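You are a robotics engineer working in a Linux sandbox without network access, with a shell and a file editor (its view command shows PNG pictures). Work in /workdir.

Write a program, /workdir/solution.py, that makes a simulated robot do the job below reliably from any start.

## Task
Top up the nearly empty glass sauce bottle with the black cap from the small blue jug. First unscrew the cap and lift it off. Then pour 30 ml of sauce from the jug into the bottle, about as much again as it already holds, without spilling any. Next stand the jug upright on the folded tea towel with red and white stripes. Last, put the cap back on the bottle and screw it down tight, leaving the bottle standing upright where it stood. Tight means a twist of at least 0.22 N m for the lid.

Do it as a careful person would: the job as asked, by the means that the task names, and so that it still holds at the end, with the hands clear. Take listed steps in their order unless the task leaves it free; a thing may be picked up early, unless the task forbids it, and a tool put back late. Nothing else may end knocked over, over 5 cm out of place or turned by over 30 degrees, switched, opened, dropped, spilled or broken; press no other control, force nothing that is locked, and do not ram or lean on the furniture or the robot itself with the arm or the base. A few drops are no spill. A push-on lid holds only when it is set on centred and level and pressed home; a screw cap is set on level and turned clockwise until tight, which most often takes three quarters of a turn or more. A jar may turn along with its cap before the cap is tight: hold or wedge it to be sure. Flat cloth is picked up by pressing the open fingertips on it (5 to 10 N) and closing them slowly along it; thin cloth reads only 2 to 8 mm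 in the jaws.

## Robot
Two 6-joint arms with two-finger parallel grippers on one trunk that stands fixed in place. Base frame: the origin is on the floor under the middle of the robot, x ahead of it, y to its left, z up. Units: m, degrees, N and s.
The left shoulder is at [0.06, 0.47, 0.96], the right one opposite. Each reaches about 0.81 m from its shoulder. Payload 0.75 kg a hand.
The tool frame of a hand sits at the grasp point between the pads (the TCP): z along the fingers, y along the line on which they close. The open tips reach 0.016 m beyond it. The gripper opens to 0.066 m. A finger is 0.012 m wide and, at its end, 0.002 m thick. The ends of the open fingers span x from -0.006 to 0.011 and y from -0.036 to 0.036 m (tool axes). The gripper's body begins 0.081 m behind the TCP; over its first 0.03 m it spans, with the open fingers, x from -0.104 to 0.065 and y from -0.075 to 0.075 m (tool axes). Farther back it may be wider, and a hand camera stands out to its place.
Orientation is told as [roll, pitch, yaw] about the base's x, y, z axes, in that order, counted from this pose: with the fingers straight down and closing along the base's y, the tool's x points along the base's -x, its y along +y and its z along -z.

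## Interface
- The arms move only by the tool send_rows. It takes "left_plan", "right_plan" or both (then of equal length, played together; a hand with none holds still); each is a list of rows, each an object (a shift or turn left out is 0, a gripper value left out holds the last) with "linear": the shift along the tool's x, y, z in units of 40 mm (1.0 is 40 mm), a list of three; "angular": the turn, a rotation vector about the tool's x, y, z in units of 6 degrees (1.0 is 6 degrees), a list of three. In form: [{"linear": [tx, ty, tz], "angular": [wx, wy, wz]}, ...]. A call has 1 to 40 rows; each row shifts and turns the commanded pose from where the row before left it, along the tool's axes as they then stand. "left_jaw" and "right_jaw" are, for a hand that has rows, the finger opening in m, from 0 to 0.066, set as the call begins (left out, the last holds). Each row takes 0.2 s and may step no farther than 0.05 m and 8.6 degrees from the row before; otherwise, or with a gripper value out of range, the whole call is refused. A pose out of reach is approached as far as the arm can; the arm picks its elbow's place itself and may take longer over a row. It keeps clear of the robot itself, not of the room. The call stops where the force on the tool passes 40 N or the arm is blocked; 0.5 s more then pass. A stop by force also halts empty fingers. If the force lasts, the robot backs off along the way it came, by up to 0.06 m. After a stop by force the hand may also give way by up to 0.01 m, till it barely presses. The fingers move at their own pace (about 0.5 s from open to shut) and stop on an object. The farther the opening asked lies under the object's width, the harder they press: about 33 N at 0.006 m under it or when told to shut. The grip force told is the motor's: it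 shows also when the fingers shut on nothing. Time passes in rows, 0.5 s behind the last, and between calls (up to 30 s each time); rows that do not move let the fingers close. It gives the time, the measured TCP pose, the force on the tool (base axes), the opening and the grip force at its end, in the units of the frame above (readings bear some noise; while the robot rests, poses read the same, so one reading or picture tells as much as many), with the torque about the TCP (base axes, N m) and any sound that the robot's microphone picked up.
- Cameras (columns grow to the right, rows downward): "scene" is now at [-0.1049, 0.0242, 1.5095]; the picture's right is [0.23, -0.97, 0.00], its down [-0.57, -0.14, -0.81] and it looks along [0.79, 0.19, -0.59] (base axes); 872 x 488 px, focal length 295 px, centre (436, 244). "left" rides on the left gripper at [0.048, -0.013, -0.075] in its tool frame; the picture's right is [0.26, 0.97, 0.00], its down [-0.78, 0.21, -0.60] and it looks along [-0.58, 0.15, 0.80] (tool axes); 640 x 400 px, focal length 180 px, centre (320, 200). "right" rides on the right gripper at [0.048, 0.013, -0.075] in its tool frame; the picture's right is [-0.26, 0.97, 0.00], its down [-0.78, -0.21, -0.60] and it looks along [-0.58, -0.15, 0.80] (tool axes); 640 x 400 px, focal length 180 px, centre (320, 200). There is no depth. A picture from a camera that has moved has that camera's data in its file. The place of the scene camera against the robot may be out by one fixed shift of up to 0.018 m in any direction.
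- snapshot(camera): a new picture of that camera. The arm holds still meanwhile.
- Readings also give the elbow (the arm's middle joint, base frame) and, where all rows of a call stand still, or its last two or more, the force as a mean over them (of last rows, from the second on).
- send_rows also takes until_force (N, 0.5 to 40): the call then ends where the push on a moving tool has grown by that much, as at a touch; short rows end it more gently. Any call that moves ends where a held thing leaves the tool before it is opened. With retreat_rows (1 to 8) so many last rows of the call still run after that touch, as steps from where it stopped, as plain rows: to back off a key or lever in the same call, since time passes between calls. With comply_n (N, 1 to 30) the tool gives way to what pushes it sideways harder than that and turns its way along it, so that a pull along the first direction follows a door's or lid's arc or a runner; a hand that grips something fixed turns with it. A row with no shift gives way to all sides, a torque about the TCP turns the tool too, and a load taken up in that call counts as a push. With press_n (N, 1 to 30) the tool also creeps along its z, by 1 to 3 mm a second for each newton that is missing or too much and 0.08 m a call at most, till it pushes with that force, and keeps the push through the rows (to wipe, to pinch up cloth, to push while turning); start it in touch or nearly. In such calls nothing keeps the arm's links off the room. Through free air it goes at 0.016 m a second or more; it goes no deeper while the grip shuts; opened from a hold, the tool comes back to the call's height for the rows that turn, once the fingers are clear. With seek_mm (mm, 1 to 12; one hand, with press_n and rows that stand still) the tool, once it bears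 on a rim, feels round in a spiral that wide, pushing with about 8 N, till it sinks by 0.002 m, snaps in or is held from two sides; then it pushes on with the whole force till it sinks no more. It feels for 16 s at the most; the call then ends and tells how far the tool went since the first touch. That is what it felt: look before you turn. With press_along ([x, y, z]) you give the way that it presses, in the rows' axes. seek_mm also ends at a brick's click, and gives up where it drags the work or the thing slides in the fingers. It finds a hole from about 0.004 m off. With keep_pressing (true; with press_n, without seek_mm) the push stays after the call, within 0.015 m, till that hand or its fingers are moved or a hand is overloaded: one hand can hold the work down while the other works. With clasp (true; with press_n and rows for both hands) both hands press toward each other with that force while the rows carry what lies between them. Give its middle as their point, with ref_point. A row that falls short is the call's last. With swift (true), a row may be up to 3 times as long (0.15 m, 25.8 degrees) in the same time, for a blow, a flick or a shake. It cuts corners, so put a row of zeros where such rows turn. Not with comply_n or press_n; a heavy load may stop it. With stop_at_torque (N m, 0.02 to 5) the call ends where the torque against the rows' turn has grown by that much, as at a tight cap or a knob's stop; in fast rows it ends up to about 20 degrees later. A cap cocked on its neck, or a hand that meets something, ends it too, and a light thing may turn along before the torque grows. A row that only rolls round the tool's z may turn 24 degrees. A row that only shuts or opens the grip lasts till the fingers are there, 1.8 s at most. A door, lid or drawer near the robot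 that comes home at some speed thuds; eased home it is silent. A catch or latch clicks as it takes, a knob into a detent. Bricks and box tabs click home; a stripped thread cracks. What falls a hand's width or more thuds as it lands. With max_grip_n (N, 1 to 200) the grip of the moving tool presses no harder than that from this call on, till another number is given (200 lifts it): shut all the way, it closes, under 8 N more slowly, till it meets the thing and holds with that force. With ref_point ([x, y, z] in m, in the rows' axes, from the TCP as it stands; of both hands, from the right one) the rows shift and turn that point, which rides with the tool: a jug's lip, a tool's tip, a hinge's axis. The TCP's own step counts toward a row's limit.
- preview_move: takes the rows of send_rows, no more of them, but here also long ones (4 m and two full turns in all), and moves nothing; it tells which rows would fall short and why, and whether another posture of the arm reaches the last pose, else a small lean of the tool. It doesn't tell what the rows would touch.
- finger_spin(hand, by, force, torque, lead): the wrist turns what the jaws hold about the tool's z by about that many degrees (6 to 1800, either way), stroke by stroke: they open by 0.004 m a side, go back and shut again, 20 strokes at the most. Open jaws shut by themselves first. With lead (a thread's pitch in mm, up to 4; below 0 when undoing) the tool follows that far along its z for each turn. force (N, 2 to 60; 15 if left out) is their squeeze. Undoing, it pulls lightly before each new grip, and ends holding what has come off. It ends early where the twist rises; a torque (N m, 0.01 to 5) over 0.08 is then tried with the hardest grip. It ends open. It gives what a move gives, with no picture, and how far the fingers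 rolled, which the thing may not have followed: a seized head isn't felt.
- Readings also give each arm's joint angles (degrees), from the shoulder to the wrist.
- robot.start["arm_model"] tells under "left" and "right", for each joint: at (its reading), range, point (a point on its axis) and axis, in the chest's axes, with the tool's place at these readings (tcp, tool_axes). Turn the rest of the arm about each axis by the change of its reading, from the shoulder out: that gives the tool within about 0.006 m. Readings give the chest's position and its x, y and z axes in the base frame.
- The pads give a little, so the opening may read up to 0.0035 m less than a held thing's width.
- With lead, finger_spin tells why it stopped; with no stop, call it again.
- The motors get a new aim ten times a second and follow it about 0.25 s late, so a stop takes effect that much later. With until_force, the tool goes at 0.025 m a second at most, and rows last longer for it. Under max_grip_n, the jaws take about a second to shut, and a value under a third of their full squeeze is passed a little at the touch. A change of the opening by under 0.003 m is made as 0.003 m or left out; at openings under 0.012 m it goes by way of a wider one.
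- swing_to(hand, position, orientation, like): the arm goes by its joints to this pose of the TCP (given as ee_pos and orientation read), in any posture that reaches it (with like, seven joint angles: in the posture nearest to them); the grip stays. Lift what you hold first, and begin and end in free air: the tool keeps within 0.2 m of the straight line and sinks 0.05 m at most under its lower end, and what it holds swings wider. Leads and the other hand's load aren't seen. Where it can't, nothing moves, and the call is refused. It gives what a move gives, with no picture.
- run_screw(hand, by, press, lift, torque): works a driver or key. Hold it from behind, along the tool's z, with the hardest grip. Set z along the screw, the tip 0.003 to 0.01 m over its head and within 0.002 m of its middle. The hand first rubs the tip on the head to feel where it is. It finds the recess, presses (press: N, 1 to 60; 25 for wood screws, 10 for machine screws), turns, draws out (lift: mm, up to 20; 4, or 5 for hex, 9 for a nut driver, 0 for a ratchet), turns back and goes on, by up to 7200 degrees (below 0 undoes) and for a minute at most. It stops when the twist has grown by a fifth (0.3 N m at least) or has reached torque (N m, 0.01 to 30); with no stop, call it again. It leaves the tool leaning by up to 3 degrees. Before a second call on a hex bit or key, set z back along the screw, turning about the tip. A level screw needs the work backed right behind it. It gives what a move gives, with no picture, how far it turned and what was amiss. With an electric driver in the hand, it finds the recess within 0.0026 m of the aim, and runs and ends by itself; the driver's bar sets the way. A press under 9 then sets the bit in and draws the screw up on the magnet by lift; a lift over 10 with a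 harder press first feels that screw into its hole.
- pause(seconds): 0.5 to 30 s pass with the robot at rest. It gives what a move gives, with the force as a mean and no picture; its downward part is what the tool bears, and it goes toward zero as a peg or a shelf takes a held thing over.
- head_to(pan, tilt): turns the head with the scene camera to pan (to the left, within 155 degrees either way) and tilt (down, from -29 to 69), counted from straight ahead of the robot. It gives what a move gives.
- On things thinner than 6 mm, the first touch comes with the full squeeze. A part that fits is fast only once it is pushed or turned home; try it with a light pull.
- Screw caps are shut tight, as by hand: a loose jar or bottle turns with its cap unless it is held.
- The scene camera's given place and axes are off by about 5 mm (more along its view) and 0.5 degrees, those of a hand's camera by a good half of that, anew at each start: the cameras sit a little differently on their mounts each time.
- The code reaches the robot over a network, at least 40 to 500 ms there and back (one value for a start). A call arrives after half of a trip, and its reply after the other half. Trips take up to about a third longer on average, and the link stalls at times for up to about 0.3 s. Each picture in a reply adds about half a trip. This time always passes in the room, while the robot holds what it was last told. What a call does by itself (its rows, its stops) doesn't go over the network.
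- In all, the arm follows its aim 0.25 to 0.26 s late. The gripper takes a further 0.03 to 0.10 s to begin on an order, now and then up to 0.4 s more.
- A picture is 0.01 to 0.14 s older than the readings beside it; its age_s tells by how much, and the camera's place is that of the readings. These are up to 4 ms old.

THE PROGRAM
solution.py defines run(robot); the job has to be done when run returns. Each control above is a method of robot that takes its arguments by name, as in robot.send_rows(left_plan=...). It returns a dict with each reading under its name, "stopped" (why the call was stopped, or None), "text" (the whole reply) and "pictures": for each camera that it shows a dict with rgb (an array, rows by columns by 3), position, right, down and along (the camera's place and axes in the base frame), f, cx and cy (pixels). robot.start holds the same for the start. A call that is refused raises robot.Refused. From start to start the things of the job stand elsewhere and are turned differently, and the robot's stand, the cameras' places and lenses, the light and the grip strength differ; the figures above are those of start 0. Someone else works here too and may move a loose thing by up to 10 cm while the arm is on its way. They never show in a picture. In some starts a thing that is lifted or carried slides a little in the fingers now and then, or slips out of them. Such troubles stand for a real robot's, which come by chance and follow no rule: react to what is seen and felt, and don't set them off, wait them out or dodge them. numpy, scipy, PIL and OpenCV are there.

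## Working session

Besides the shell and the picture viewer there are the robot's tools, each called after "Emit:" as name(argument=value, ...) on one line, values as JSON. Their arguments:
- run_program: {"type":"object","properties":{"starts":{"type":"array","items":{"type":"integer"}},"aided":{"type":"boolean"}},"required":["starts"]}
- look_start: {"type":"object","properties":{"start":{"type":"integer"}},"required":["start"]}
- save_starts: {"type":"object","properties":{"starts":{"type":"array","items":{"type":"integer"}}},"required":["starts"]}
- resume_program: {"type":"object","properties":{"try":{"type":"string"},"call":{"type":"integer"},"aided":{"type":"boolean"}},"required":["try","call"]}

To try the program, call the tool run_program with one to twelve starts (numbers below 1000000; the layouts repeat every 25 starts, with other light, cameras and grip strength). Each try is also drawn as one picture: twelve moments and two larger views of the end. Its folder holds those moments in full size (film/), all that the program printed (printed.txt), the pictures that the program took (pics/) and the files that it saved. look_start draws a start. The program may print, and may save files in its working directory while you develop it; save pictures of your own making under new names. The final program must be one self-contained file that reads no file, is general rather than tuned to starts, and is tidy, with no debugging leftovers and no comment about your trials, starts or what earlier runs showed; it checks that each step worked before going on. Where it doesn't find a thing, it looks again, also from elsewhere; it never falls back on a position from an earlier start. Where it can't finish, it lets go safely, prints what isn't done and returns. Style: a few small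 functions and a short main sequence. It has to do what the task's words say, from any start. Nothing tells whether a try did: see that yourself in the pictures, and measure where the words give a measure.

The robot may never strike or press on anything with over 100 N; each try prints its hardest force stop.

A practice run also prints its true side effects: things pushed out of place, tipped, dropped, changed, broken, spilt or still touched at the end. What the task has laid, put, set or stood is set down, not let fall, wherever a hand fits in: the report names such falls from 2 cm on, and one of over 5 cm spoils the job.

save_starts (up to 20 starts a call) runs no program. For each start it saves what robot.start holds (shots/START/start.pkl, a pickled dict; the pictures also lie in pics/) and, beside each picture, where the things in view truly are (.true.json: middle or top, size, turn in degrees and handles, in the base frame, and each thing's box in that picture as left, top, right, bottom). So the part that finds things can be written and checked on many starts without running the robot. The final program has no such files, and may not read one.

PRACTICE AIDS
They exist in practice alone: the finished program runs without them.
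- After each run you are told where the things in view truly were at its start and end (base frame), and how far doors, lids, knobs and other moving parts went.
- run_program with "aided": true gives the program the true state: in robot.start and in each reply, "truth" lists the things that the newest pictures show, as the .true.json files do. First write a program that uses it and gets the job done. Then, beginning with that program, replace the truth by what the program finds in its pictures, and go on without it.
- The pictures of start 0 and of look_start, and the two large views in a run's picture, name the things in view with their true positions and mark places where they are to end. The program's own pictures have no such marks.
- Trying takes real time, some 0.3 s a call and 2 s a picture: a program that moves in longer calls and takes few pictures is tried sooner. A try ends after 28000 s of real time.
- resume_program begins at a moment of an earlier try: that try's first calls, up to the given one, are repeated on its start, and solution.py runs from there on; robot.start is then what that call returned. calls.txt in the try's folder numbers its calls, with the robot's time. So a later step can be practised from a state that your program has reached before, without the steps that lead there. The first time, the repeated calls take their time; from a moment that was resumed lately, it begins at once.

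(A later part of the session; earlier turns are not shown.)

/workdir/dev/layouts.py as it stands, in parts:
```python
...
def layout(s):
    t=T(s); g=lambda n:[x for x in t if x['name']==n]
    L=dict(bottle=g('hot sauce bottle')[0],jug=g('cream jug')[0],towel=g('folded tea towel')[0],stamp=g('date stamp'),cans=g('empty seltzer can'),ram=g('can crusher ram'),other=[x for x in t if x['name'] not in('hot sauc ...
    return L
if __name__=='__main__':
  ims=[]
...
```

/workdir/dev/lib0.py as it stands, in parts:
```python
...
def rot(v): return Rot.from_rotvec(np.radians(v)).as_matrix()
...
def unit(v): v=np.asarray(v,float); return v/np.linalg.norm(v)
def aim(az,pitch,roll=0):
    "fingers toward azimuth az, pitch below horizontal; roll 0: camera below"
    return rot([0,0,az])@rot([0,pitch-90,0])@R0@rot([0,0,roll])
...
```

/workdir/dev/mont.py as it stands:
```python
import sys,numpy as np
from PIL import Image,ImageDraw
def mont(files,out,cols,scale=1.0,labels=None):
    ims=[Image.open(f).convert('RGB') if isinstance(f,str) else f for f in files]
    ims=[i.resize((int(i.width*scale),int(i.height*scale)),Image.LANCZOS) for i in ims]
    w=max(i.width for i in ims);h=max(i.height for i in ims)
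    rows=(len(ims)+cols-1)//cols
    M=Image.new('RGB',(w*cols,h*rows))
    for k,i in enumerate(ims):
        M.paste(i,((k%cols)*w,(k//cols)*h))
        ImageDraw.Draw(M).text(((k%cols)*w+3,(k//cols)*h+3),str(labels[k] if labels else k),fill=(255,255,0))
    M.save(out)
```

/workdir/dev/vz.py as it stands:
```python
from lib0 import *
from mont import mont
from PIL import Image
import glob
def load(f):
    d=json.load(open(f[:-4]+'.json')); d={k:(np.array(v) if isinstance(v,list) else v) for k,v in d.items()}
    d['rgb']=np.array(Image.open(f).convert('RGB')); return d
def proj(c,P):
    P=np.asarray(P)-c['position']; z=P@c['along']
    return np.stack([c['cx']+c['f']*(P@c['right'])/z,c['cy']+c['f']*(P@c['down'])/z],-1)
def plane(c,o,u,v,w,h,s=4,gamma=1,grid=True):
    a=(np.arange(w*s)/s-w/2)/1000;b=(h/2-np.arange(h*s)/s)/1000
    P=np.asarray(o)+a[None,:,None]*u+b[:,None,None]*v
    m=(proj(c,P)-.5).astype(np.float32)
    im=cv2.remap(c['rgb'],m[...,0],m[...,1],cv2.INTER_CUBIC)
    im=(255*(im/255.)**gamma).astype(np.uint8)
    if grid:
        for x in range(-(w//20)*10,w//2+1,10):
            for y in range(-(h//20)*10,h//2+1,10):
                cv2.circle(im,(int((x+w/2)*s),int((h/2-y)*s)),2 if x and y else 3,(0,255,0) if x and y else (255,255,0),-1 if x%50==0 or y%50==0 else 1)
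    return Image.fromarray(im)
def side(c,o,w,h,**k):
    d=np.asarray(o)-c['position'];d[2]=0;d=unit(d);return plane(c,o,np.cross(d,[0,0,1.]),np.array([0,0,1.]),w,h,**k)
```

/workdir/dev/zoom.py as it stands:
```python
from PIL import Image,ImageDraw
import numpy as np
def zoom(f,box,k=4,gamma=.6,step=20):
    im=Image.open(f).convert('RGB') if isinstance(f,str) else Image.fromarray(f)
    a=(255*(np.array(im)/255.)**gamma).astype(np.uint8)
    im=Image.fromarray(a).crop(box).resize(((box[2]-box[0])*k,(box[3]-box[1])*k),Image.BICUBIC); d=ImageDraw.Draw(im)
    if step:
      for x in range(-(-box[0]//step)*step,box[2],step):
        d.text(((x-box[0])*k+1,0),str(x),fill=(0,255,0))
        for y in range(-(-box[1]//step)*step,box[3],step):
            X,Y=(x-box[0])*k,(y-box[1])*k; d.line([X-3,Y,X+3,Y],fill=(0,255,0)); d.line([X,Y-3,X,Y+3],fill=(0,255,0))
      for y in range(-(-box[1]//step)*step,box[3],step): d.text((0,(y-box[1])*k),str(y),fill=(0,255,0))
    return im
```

View /tmp/a.png

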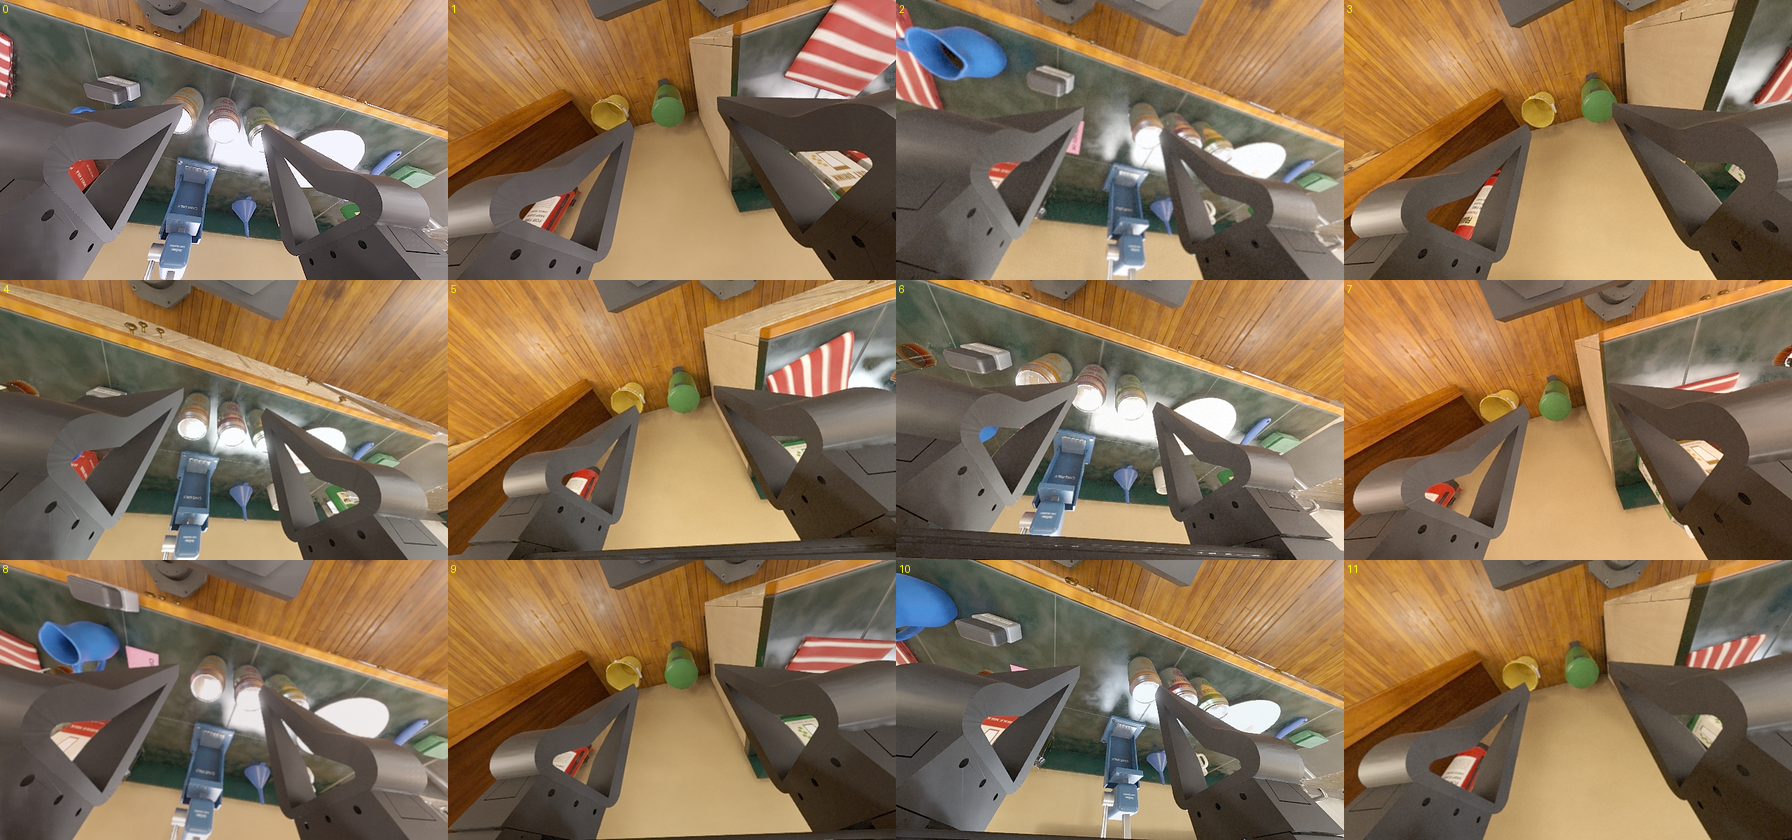

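```bash
cd /workdir/dev; cat > fing2.py <<'EOF'
from lib0 import *
from vz import load
from mont import mont
from PIL import Image
from scipy.optimize import least_squares
import sys
RC=np.array([[-.2563,.9666,0],[-.7757,-.2055,-.5967],[-.5767,-.1531,.8025]]).T; PC=np.array([48.2,12.8,-74.7]); F=180.2
def pr(X,t,w=np.zeros(3)):
    v=(X-PC-t)@(rot(w)@RC); return np.array([320,200])+F*v[...,:2]/v[...,2:]
t0=np.array([0,5.7,0])
def ray(u): return RC@np.array([(u[0]-320)/F,(u[1]-200)/F,1])
def line(A,B):
    "segment whose image in the far finger is A and which lies on the line B in the near one"
    c=PC+t0; n=np.cross(ray(B[:2]),ray(B[2:])); out=[]
    for u in (A[:2],A[2:]):
        d=ray(u)*[1,-1,1]; o=c*[1,-1,1]; out.append(o+d*((c-o)@n)/(d@n))
    return np.array(out)
def at_y(u,y): c=PC+t0; d=ray(u); return (c+d*(-y-c[1])/d[1])*[1,-1,1]
S=[line((255.5,186,263.5,199),(368,158.5,369,175)),
 line((263,203,233,340),(369,175,451,333)),
 line((253,187,150,251),(368,158,490,181)),
 line((250,216,220,343),(381,184,451,325)),
 line((247,216,192,275),(381,184,438,238)),
 line((214,345,145,311),(451,325,478,265)),
 line((214,365,205,395),(461,345,487,398)),
 line((120,324,72,388),(503,269,586,361)),
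 line((245,196,184,247),(368,158.5,433,200))]
c=PC+t0
# bulge top: a line along y
def bul(x):
    a=pr(np.array([[x[0],-50,x[1]],[x[0],-60,x[1]]]),t0); b=pr(np.array([[x[0],50,x[1]],[x[0],60,x[1]]]),t0)
    f=lambda s,p:np.cross(np.r_[unit(s[1]-s[0]),0],np.r_[p-s[0],0])[2]
    return [f(a,np.array([100,262])),f(b,np.array([550,174])),f(b,np.array([470,192])),.05*(x[1]+45)]
x=least_squares(bul,[18,-45]).x; S.append(np.array([[x[0],48,x[1]],[x[0],58,x[1]]]))
S=np.array(S); print(S.round(1))
def pts(S,jaw,n=None):
    X=[];D=[];I=[];Tt=[];SG=[]
    for sg in (1,-1):
        for i,s in enumerate(S):
            m=CNT[i]; t=(np.arange(m)+.5)/m; P=(s[0]+t[:,None]*(s[1]-s[0])+[0,(jaw-66)/2,0])*[1,sg,1]
            X.append(P);D.append(np.tile((s[1]-s[0])*[1,sg,1],(m,1)));I+=[i]*m;Tt+=list(t);SG+=[sg]*m
    return np.vstack(X),np.vstack(D),np.array(I),np.array(Tt),np.array(SG)
CNT=[5,30,24,20,14,12,6,10,12,8]
def sample(im,u):
    u=(u-.5).astype(np.float32); return cv2.remap(im,u[...,0],u[...,1],cv2.INTER_LINEAR,borderMode=cv2.BORDER_CONSTANT)
def prep(rgb,h,sig):
    if h=='left': rgb=rgb[:,::-1]
    f=cv2.GaussianBlur(np.sqrt(rgb.astype(np.float32)+4),(0,0),sig); gx,gy=cv2.Sobel(f,-1,1,0)/8,cv2.Sobel(f,-1,0,1)/8
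    T=np.dstack([(gx*gx).sum(2),(gx*gy).sum(2),(gy*gy).sum(2)]); return T/(T[...,:1]+T[...,2:]+(.15/sig)**2)
def normals(X,D,t,w):
    u=pr(X,t,w); e=pr(X+D*.01,t,w)-u; e/=np.linalg.norm(e,axis=1)[:,None]; return u,e[:,::-1]*[1,-1]
def coarse(T,S,jaw):
    X,D=pts(S,jaw)[:2]; N=normals(X,D,np.zeros(3),np.zeros(3))[1]
    G=np.stack(np.meshgrid(*[np.arange(-10,10.1,1)]*3),-1).reshape(-1,3)
    u=pr(X[None]-G[:,None],np.zeros(3)); v=sample(T,u)
    sc=((v[...,0]-v[...,2])*(N[:,0]**2-N[:,1]**2)+4*v[...,1]*N[:,0]*N[:,1]).mean(1)
    return G[sc.argmax()],sc.max()
def edges(g,X,D,t,w,reach):
    u,N=normals(X,D,t,w); s=np.arange(-reach-1,reach+1.1,.5); E=N[:,::-1]*[1,-1]
    f=sum(sample(g,u[:,None]+s[None,:,None]*N[:,None]+k*E[:,None]) for k in (-1.5,0,1.5))/3
    m=np.linalg.norm(f[:,4:]-f[:,:-4],axis=2); s=s[2:-2]
    k=np.clip((np.sqrt(m)*np.exp(-.5*(s/reach)**2)).argmax(1),1,len(s)-2); r=np.arange(len(k)); a,b,c=m[r,k-1],m[r,k],m[r,k+1]
    d=s[k]+.5*np.clip((a-c)/np.minimum(2*(a-2*b+c),-1e-6),-.5,.5)
    ok=(u[:,0]>8)&(u[:,0]<632)&(u[:,1]<385)&(b>=a)&(b>=c)
    return u+N*d[:,None],N,np.clip(b/1.5,0,1)*ok
def refine(g,S,jaw,t,w,reaches=(5,3,2)):
    X,D=pts(S,jaw)[:2]
    for reach in reaches:
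        U,N,W=edges(g,X,D,t,w,reach)
        x=least_squares(lambda x:np.r_[((pr(X,x[:3],x[3:])-U)*N).sum(1)*W,x[:3]/8,x[3:]/.3],np.r_[t,w],loss='soft_l1',f_scale=.5).x; t,w=x[:3],x[3:]
    return t,w,U,N,W,((pr(X,t,w)-U)*N).sum(1)
if __name__=='__main__':
    L=[(f'../shots/{s}/pics/000_{h}.png',h,66,f'{s}{h}') for s in range(40) for h in ('left','right')]
    L+=[('../runs/004_start7/pics/003_right.png','right',66,'7right'),('../runs/009_start32/pics/016_left.png','left',36,'32left'),('../runs/009_start7/pics/016_left.png','left',36,'7left'),('../runs/009_start7/pics/022_left.png','left',0,'7left'),('../runs/009_start7/pics/075_left.png','left',0,'7left'),('../runs/009_start7/pics/008_left.png','left',66,'7left')]
    G=[];C=[]
    for f,h,jaw,key in L:
        rgb=load(f)['rgb']; t,sc=coarse(prep(rgb,h,2.),S,jaw); C.append([t,np.zeros(3)])
        G.append(cv2.GaussianBlur(np.sqrt((rgb[:,::-1] if h=='left' else rgb).astype(np.float32)+4),(0,0),.7).astype(np.float16))
    print(np.mean([c[0] for c in C[:80]],0),np.std([c[0] for c in C[:80]],0))
    keys=sorted(set(l[3] for l in L)); S0=S.copy()
    for it in range(4):
        O=[refine(g.astype(np.float32),S,l[2],*c,(5,3,2) if it==0 else (3,2)) for g,l,c in zip(G,L,C)]
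        ci=[keys.index(l[3]) for l in L]; cam=np.zeros((len(keys),6))
        for k,o in zip(ci,O): cam[k]=np.r_[o[0],o[1]]
        print(it,'rms',np.median([np.sqrt((o[5]**2*o[4]).sum()/o[4].sum()) for o in O]).round(2),cam.mean(0).round(2),cam.std(0).round(2))
        n=S.size
        for gn in range(4):
            H=np.diag(np.r_[np.ones(n)/25,np.tile([1/9]*3+[1/.09]*3,len(keys))]); g=H@np.r_[(S-S0).ravel(),cam.ravel()]
            for k,l,o in zip(ci,L,O):
                X,D,I,Tt,SG=pts(S,l[2]); U,N,W=o[2:5]; f=lambda X,c:((pr(X,c[:3],c[3:])-U)*N).sum(1); r=f(X,cam[k])
                J=np.zeros((len(r),len(g)))
                for a in range(6): J[:,n+6*k+a]=(f(X,cam[k]+np.eye(6)[a]*1e-3)-r)/1e-3
                for a in range(3):
                    d=-J[:,n+6*k+a]*(SG if a==1 else 1); J[np.arange(len(r)),I*6+a]=d*(1-Tt); J[np.arange(len(r)),I*6+3+a]=d*Tt
                w=W**2/(1+(r/.7)**2); H+=J.T@(w[:,None]*J); g+=J.T@(w*r)
            x=-np.linalg.solve(H,g); S=S+x[:n].reshape(S.shape); cam+=x[n:].reshape(-1,6)
        C=[[cam[k,:3],cam[k,3:]] for k in ci]
    print(repr(S.round(1))); print(cam.mean(0).round(2),cam.std(0).round(2))
    for l,o in list(zip(L,O))[80:]+[(l,o) for l,o in zip(L,O) if l[3][0]=='7']: print(l,o[0].round(1),o[1].round(2))
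    print([round(float((o[4]*(np.abs(o[5])<.8)).mean()),2) for o in O])
    pickle.dump((S,L,C),open('/tmp/fing.pkl','wb'))
    ims=[]
    for i in (0,1,6,7,80,81,83,28):
        rgb=load(L[i][0])['rgb']; rgb=np.ascontiguousarray((255*(rgb/255.)**.6).astype(np.uint8)[:,::-1 if L[i][1]=='left' else 1])
        for u in pr(pts(S,L[i][2])[0],*C[i]): cv2.circle(rgb,(int(u[0]),int(u[1])),1,(0,255,0),-1)
        ims.append(Image.fromarray(rgb[120:]))
    mont(ims,'/tmp/a.png',2,1.3)
EOF
time python fing2.py
```

```text
[[[  2.8  33.1  16. ]
  [ -7.1  32.6  15.8]]

 [[ -8.7  33.3  14. ]
  [-35.5  43.3 -47.8]]

 [[  2.3  35.2  16.5]
  [  8.8  61.3 -29.7]]

 [[ -6.3  36.1   0.1]
  [-26.   41.7 -51.5]]

 [[ -4.4  36.2  -1.9]
  [  2.8  40.  -39.6]]

 [[-22.5  41.3 -53. ]
  [  8.9  40.9 -53.5]]

 [[-27.6  42.2 -57.6]
  [-28.6  42.4 -65.1]]

 [[ 11.   43.1 -57. ]
  [ 10.5  43.4 -68.1]]

 [[  3.3  36.1   6.1]
  [ 10.8  41.3 -33.4]]

 [[ 21.5  48.  -45. ]
  [ 21.5  58.  -45. ]]]
[-6.375   0.4375  2.575 ] [2.26591593 1.78776222 2.73758562]
0 rms 0.41 [-6.65  0.71  2.39  0.23  0.15  0.13] [2.27 1.71 2.81 0.22 0.24 0.26]
1 rms 0.33 [-0.53  0.01  0.08  0.03 -0.05  0.06] [2.21 1.6  2.74 0.21 0.15 0.17]
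2 rms 0.29 [-0.51 -0.08  0.05  0.01  0.02  0.  ] [2.2  1.61 2.73 0.2  0.16 0.19]
3 rms 0.27 [-0.49 -0.16  0.07  0.02 -0.02 -0.01] [2.2  1.59 2.72 0.21 0.16 0.19]
array([[[  3. ,  32.4,  14.6],
        [ -6.2,  32.6,  12. ]],

       [[ -2. ,  32.7,  11.1],
        [-24.7,  38.9, -51.5]],

       [[  7.7,  34.1,  16.7],
        [ 17.5,  54.1, -30.6]],

       [[  2.1,  34.5,  -2.4],
        [-16.2,  39.5, -53.5]],

       [[  1.8,  34.3,  -0.8],
        [  9.2,  38. , -38.4]],

       [[-23.8,  39.4, -56.3],
        [  6.1,  39.8, -56.3]],

       [[-18.6,  40.3, -56.9],
        [-18.1,  40.1, -63.4]],

       [[ 18.7,  41. , -55.4],
        [ 18.7,  40.9, -65.5]],

       [[  9.7,  34. ,   7. ],
        [ 17.1,  38.4, -32.5]],

       [[ 23.8,  46.3, -43.1],
        [ 25. ,  56. , -43.8]]])
[-0.51 -0.2   0.04  0.02 -0.   -0.  ] [2.19 1.6  2.72 0.19 0.15 0.18]
('../runs/004_start7/pics/003_right.png', 'right', 66, '7right') [ 6.   4.  -2.5] [-0.59 -0.1  -0.4 ]
('../runs/009_start32/pics/016_left.png', 'left', 36, '32left') [ 4.4 -1.1 -3.4] [-0.46  0.03 -0.05]
('../runs/009_start7/pics/016_left.png', 'left', 36, '7left') [-1.3 -1.1 -2.2] [ 0.01  0.1  -0.45]
('../runs/009_start7/pics/022_left.png', 'left', 0, '7left') [-1.9 -1.2 -2. ] [ 0.07  0.7  -0.1 ]
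('../runs/009_start7/pics/075_left.png', 'left', 0, '7left') [-0.8 -0.8 -3.1] [ 0.02  0.22 -0.1 ]
('../runs/009_start7/pics/008_left.png', 'left', 66, '7left') [-1.4 -0.7 -2.3] [ 0.2   0.19 -0.31]
('../shots/7/pics/000_left.png', 'left', 66, '7left') [-1.4 -0.6 -2.4] [ 0.15  0.17 -0.2 ]
('../shots/7/pics/000_right.png', 'right', 66, '7right') [ 5.9  4.  -2.5] [-0.36 -0.03 -0.41]
('../runs/004_start7/pics/003_right.png', 'right', 66, '7right') [ 6.   4.  -2.5] [-0.59 -0.1  -0.4 ]
('../runs/009_start7/pics/016_left.png', 'left', 36, '7left') [-1.3 -1.1 -2.2] [ 0.01  0.1  -0.45]
('../runs/009_start7/pics/022_left.png', 'left', 0, '7left') [-1.9 -1.2 -2. ] [ 0.07  0.7  -0.1 ]
('../runs/009_start7/pics/075_left.png', 'left', 0, '7left') [-0.8 -0.8 -3.1] [ 0.02  0.22 -0.1 ]
('../runs/009_start7/pics/008_left.png', 'left', 66, '7left') [-1.4 -0.7 -2.3] [ 0.2   0.19 -0.31]
[0.69, 0.59, 0.68, 0.67, 0.49, 0.61, 0.4, 0.6, 0.57, 0.63, 0.46, 0.65, 0.46, 0.59, 0.57, 0.48, 0.46, 0.52, 0.62, 0.66, 0.63, 0.62, 0.71, 0.53, 0.68, 0.54, 0.64, 0.65, 0.66, 0.64, 0.49, 0.52, 0.55, 0.64, 0.64, 0.54, 0.52, 0.55, 0.68, 0.65, 0.4, 0.57, 0.48, 0.58, 0.49, 0.62, 0.75, 0.6, 0.55, 0.61, 0.72, 0.54, 0.7, 0.59, 0.53, 0.6, 0.65, 0.68, 0.57, 0.67, 0.41, 0.6, 0.72, 0.58, 0.41, 0.55, 0.62, 0.56, 0.54, 0.61, 0.59, 0.6, 0.57, 0.52, 0.59, 0.59, 0.6, 0.66, 0.48, 0.59, 0.41, 0.43, 0.58, 0.2, 0.22, 0.59]
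real	0m48.671s
user	0m47.320s
sys	0m9.192s
```

View /tmp/a.png

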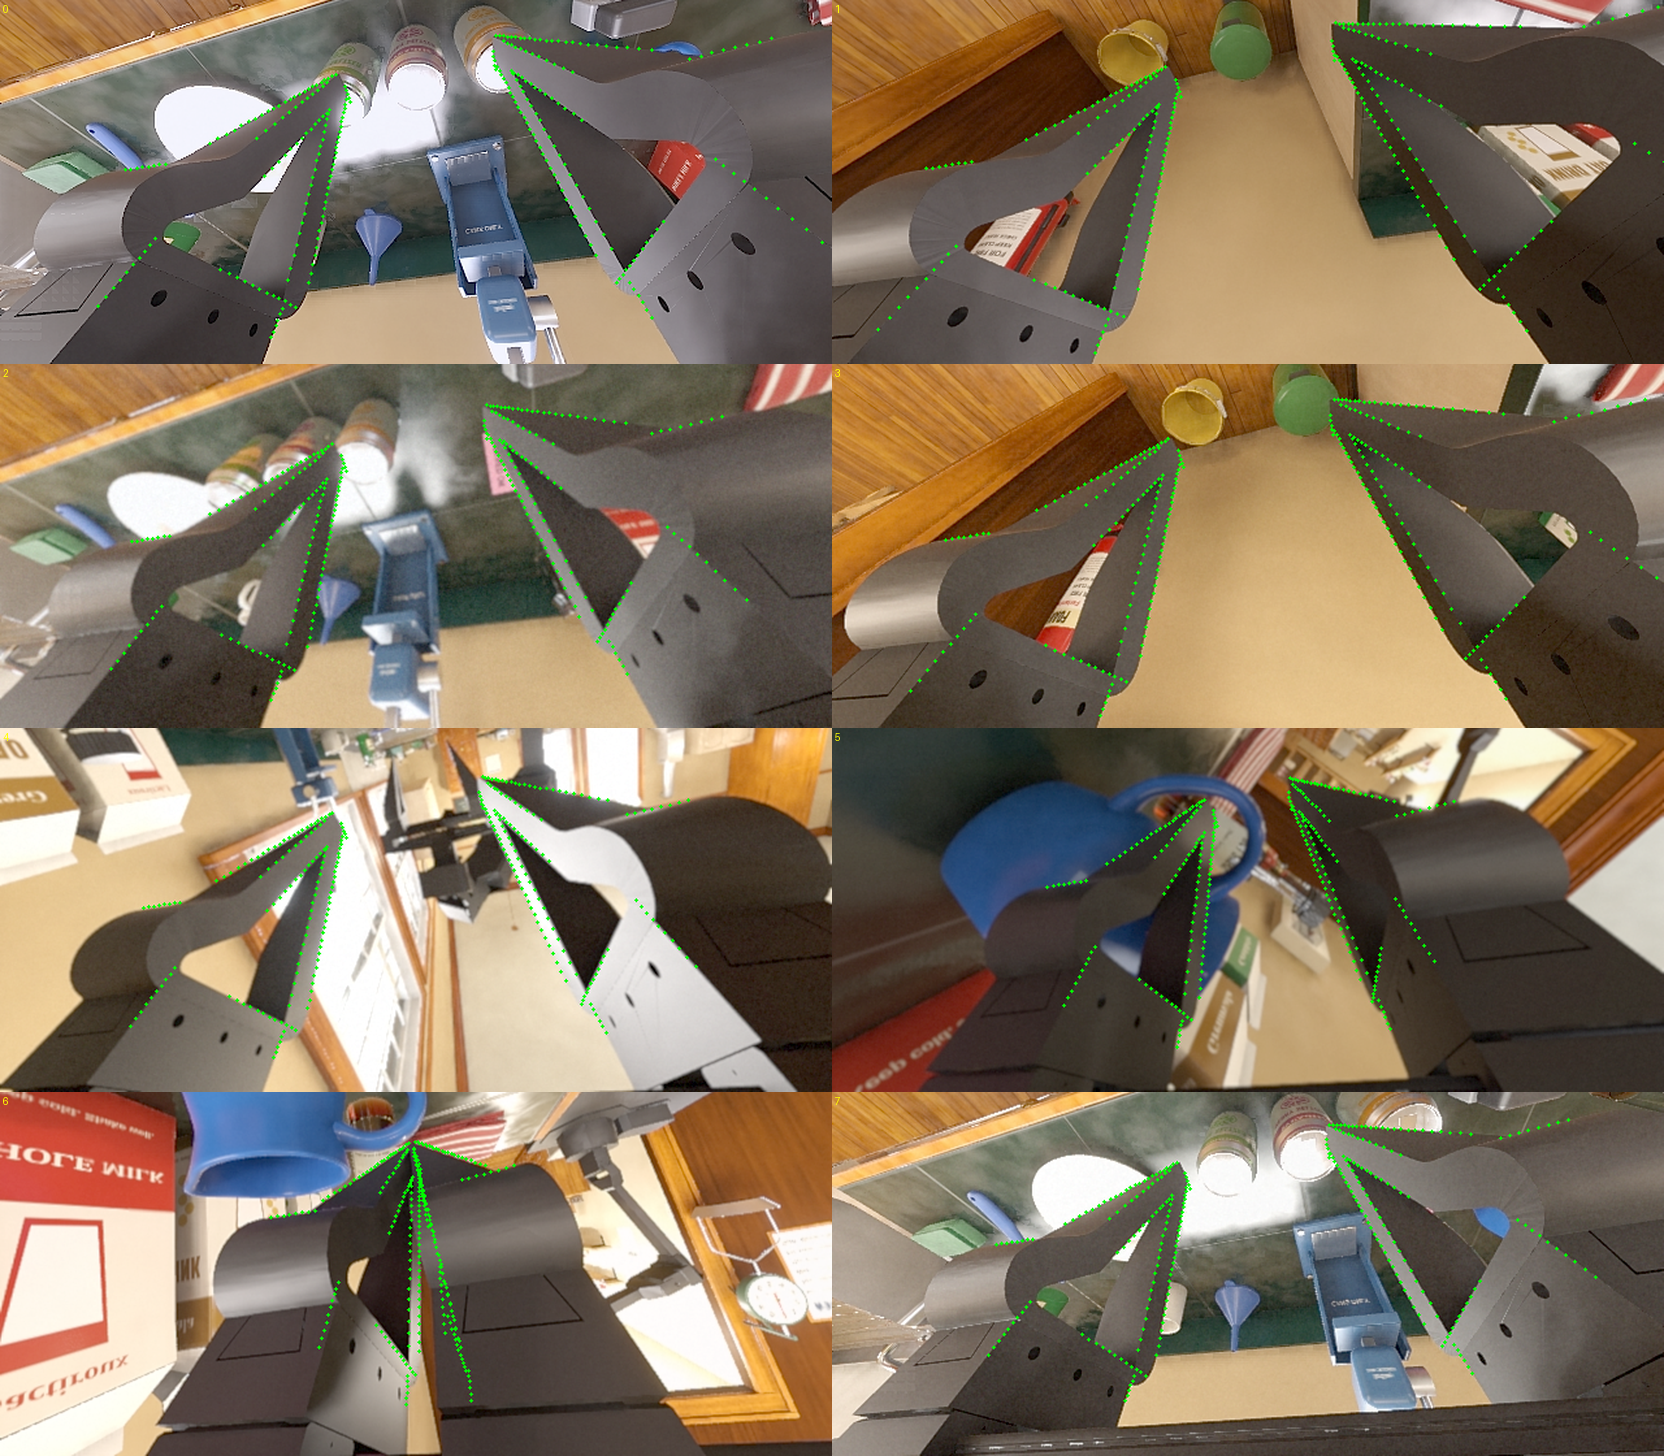

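```bash
cd /workdir/dev; python -c "
from zoom import zoom
from mont import mont
from PIL import Image
import numpy as np
ims=[]
for f,b in (('005_start19/pics/008_right',(250,70,370,310)),('005_start19/pics/021_right',(280,80,400,340)),('005_start19/pics/004_right',(265,30,385,270)),('009_start7/pics/016_left',(270,50,390,290))):
    a=np.array(Image.open('../runs/'+f+'.png').convert('RGB').rotate(180)); ims.append(zoom(a,b,4,.7,0))
mont(ims,'/tmp/a.png',4)"
```

```text
(no output)
```

View /tmp/a.png

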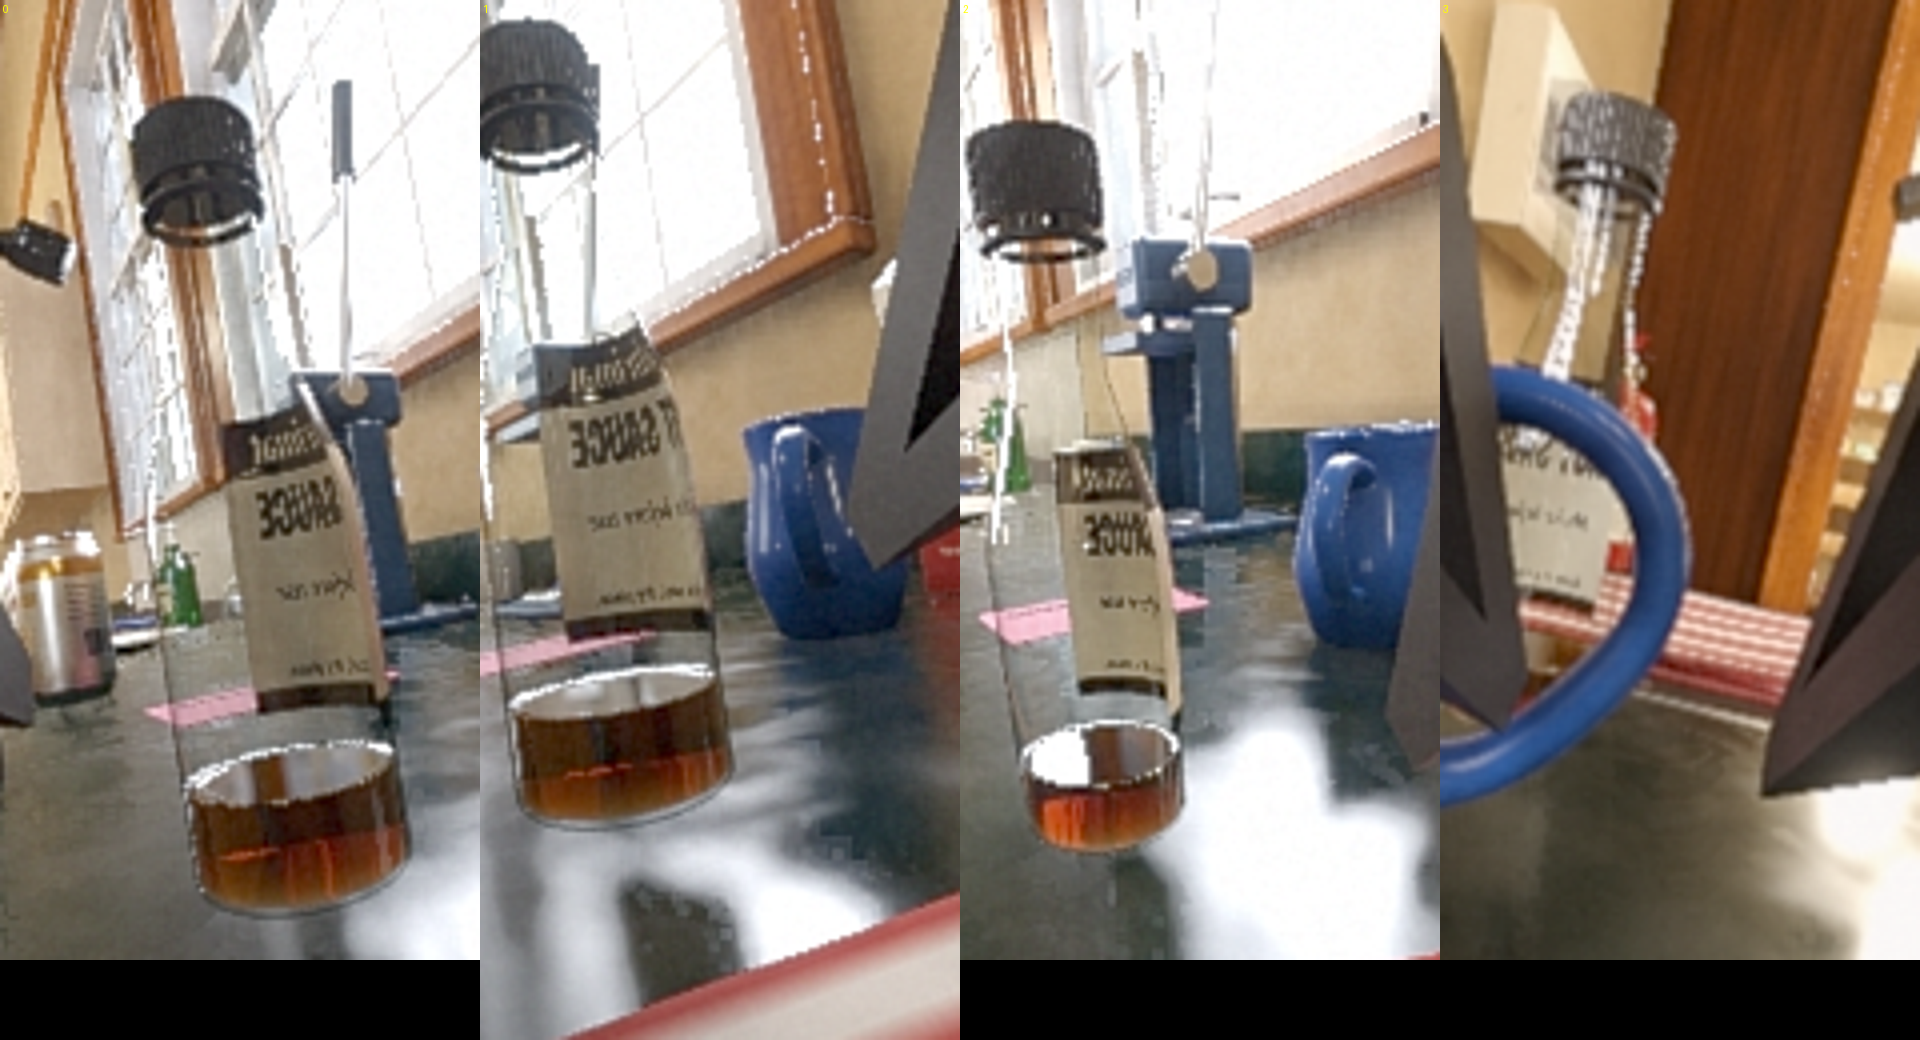

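```bash
cd /workdir/dev; python -c "
from vz import *
from layouts import layout
ims=[]
for s in range(40):
    c=load(f'../shots/{s}/pics/000_scene.png'); L=layout(s)
    u=proj(c,np.array(L['bottle']['centre'])).astype(int)
    a=(255*(c['rgb']/255.)**.75).astype(np.uint8)
    ims.append(Image.fromarray(a).crop((u[0]-24,u[1]-45,u[0]+24,u[1]+45)).resize((48*4,90*4),Image.BICUBIC))
mont(ims,'/tmp/a.png',10)"
```

```text
(no output)
```

View /tmp/a.png

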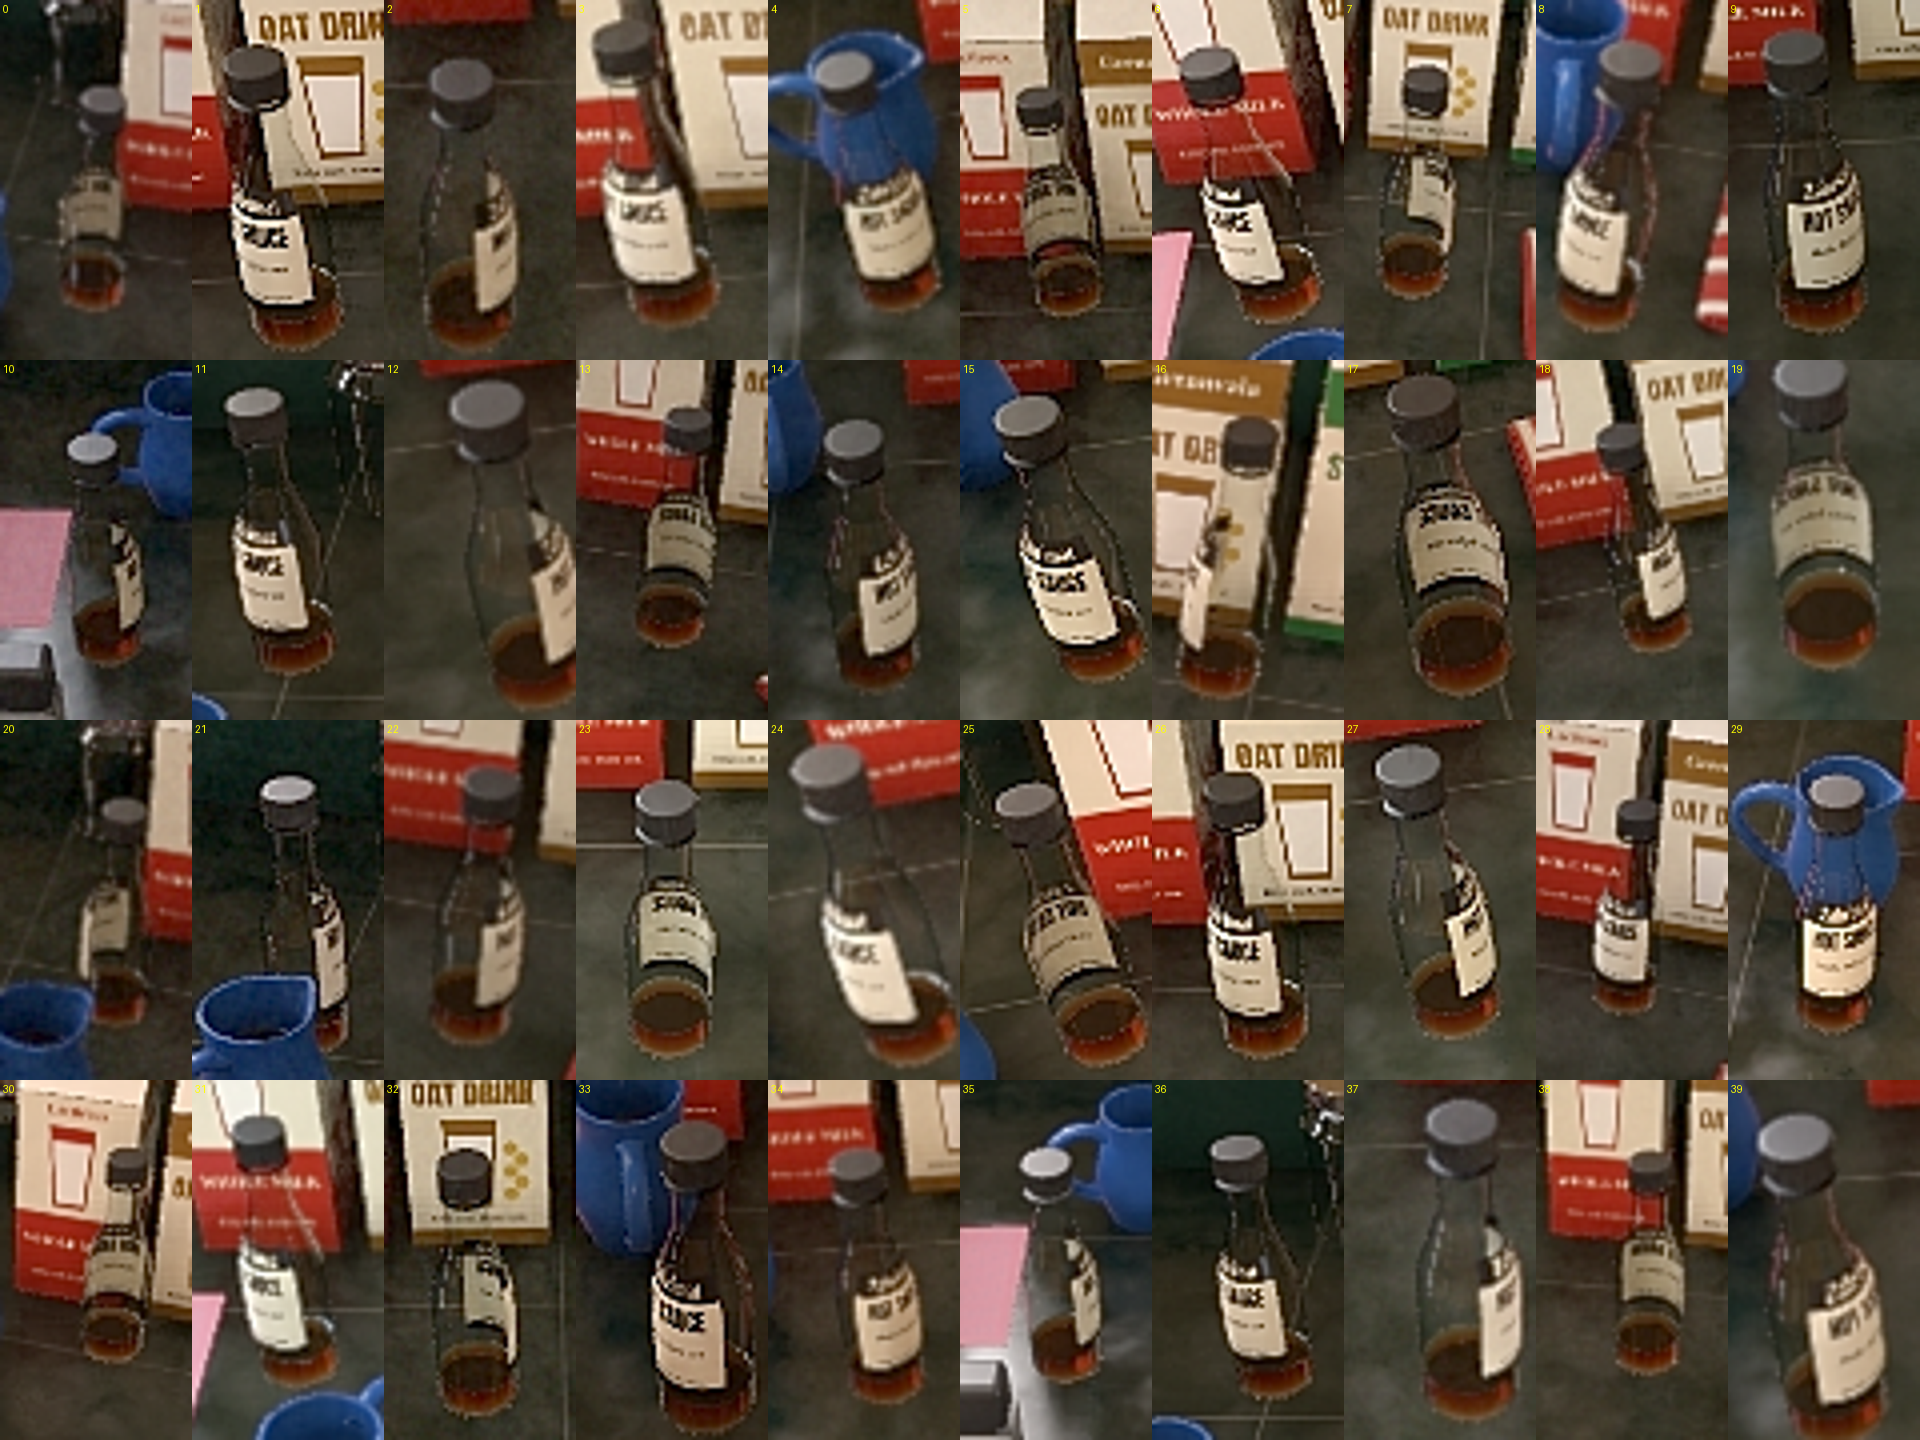

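```bash
cd /workdir/dev; grep -n "left" ../runs/004_start7/printed.txt | cut -c1-140 | head -8; python -c "
from vz import *
ims=[]
for f,roll in (('006',90),('010',-90),('003',0),('013',-170)):
    c=load(f'../runs/004_start7/pics/{f}_right.png'); R=aim(-90,90,roll)
    o=np.array([.3,.17,1.15])+[0,0,.1]
    ims.append(plane(c,o,np.array([1.,0,0]),np.array([0,0,1.]),280,300,s=3,gamma=.6))
mont(ims,'/tmp/a.png',2)"
```

```text
1:swing left t 1.9 p [0.2997 0.172  1.1455] err [-0.3  2.  -4.5] [0.4 0.4 0.3] F [-10.2, 12.5, -11.1] M [0.06, 0.15, -0.02] w 0.066 0.0 q [5
4:go left t 8.1 p [0.3006 0.1704 1.1459] err [ 0.6  0.4 -4.1] [0.7 0.4 0.5] F [-4.3, 6.1, -3.8] M [-0.05, 0.09, -0.01] w 0.066 0.0 q [51.3, 
6:go left t 14.1 p [0.3004 0.1694 1.1453] err [ 0.4 -0.6 -4.7] [ 0.6  0.4 -0.5] F [-5.1, 7.5, -4.8] M [-0.09, 0.05, -0.04] w 0.066 0.0 q [51
8:go left t 15.8 p [0.3006 0.1694 1.1452] err [ 0.6 -0.6 -4.8] [ 0.6  0.4 -0.6] F [-1.7, 2.5, -1.0] M [-0.07, 0.08, -0.07] w 0.066 0.0 q [51
10:go left t 19.6 p [0.3007 0.1695 1.1453] err [ 0.7 -0.5 -4.7] [ 0.7  0.4 -0.5] F [-1.1, 0.4, 1.5] M [0.02, 0.1, -0.06] w 0.066 0.0 q [51.4
12:go left t 23.4 p [0.3005 0.1693 1.1452] err [ 0.5 -0.7 -4.8] [0.6 0.5 0.3] F [-6.5, 8.8, -10.1] M [-0.28, -0.33, 0.08] w 0.0299 0.2 q [51
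15:go left t 28.4 p [0.4225 0.1053 1.1416] err [  2.5  -4.7 -18.4] [1.9 1.8 0.3] F [11.7, -12.9, 9.3] M [0.33, 0.22, 0.03] w 0.0299 0.1 q [4
17:go left t 29.2 p [0.4222 0.1062 1.1497] err [  2.2  -3.8 -20.3] [1.7 1.7 0.2] F [-2.0, 1.8, -8.7] M [-0.26, -0.34, 0.07] w 0.0299 0.0 q [
```

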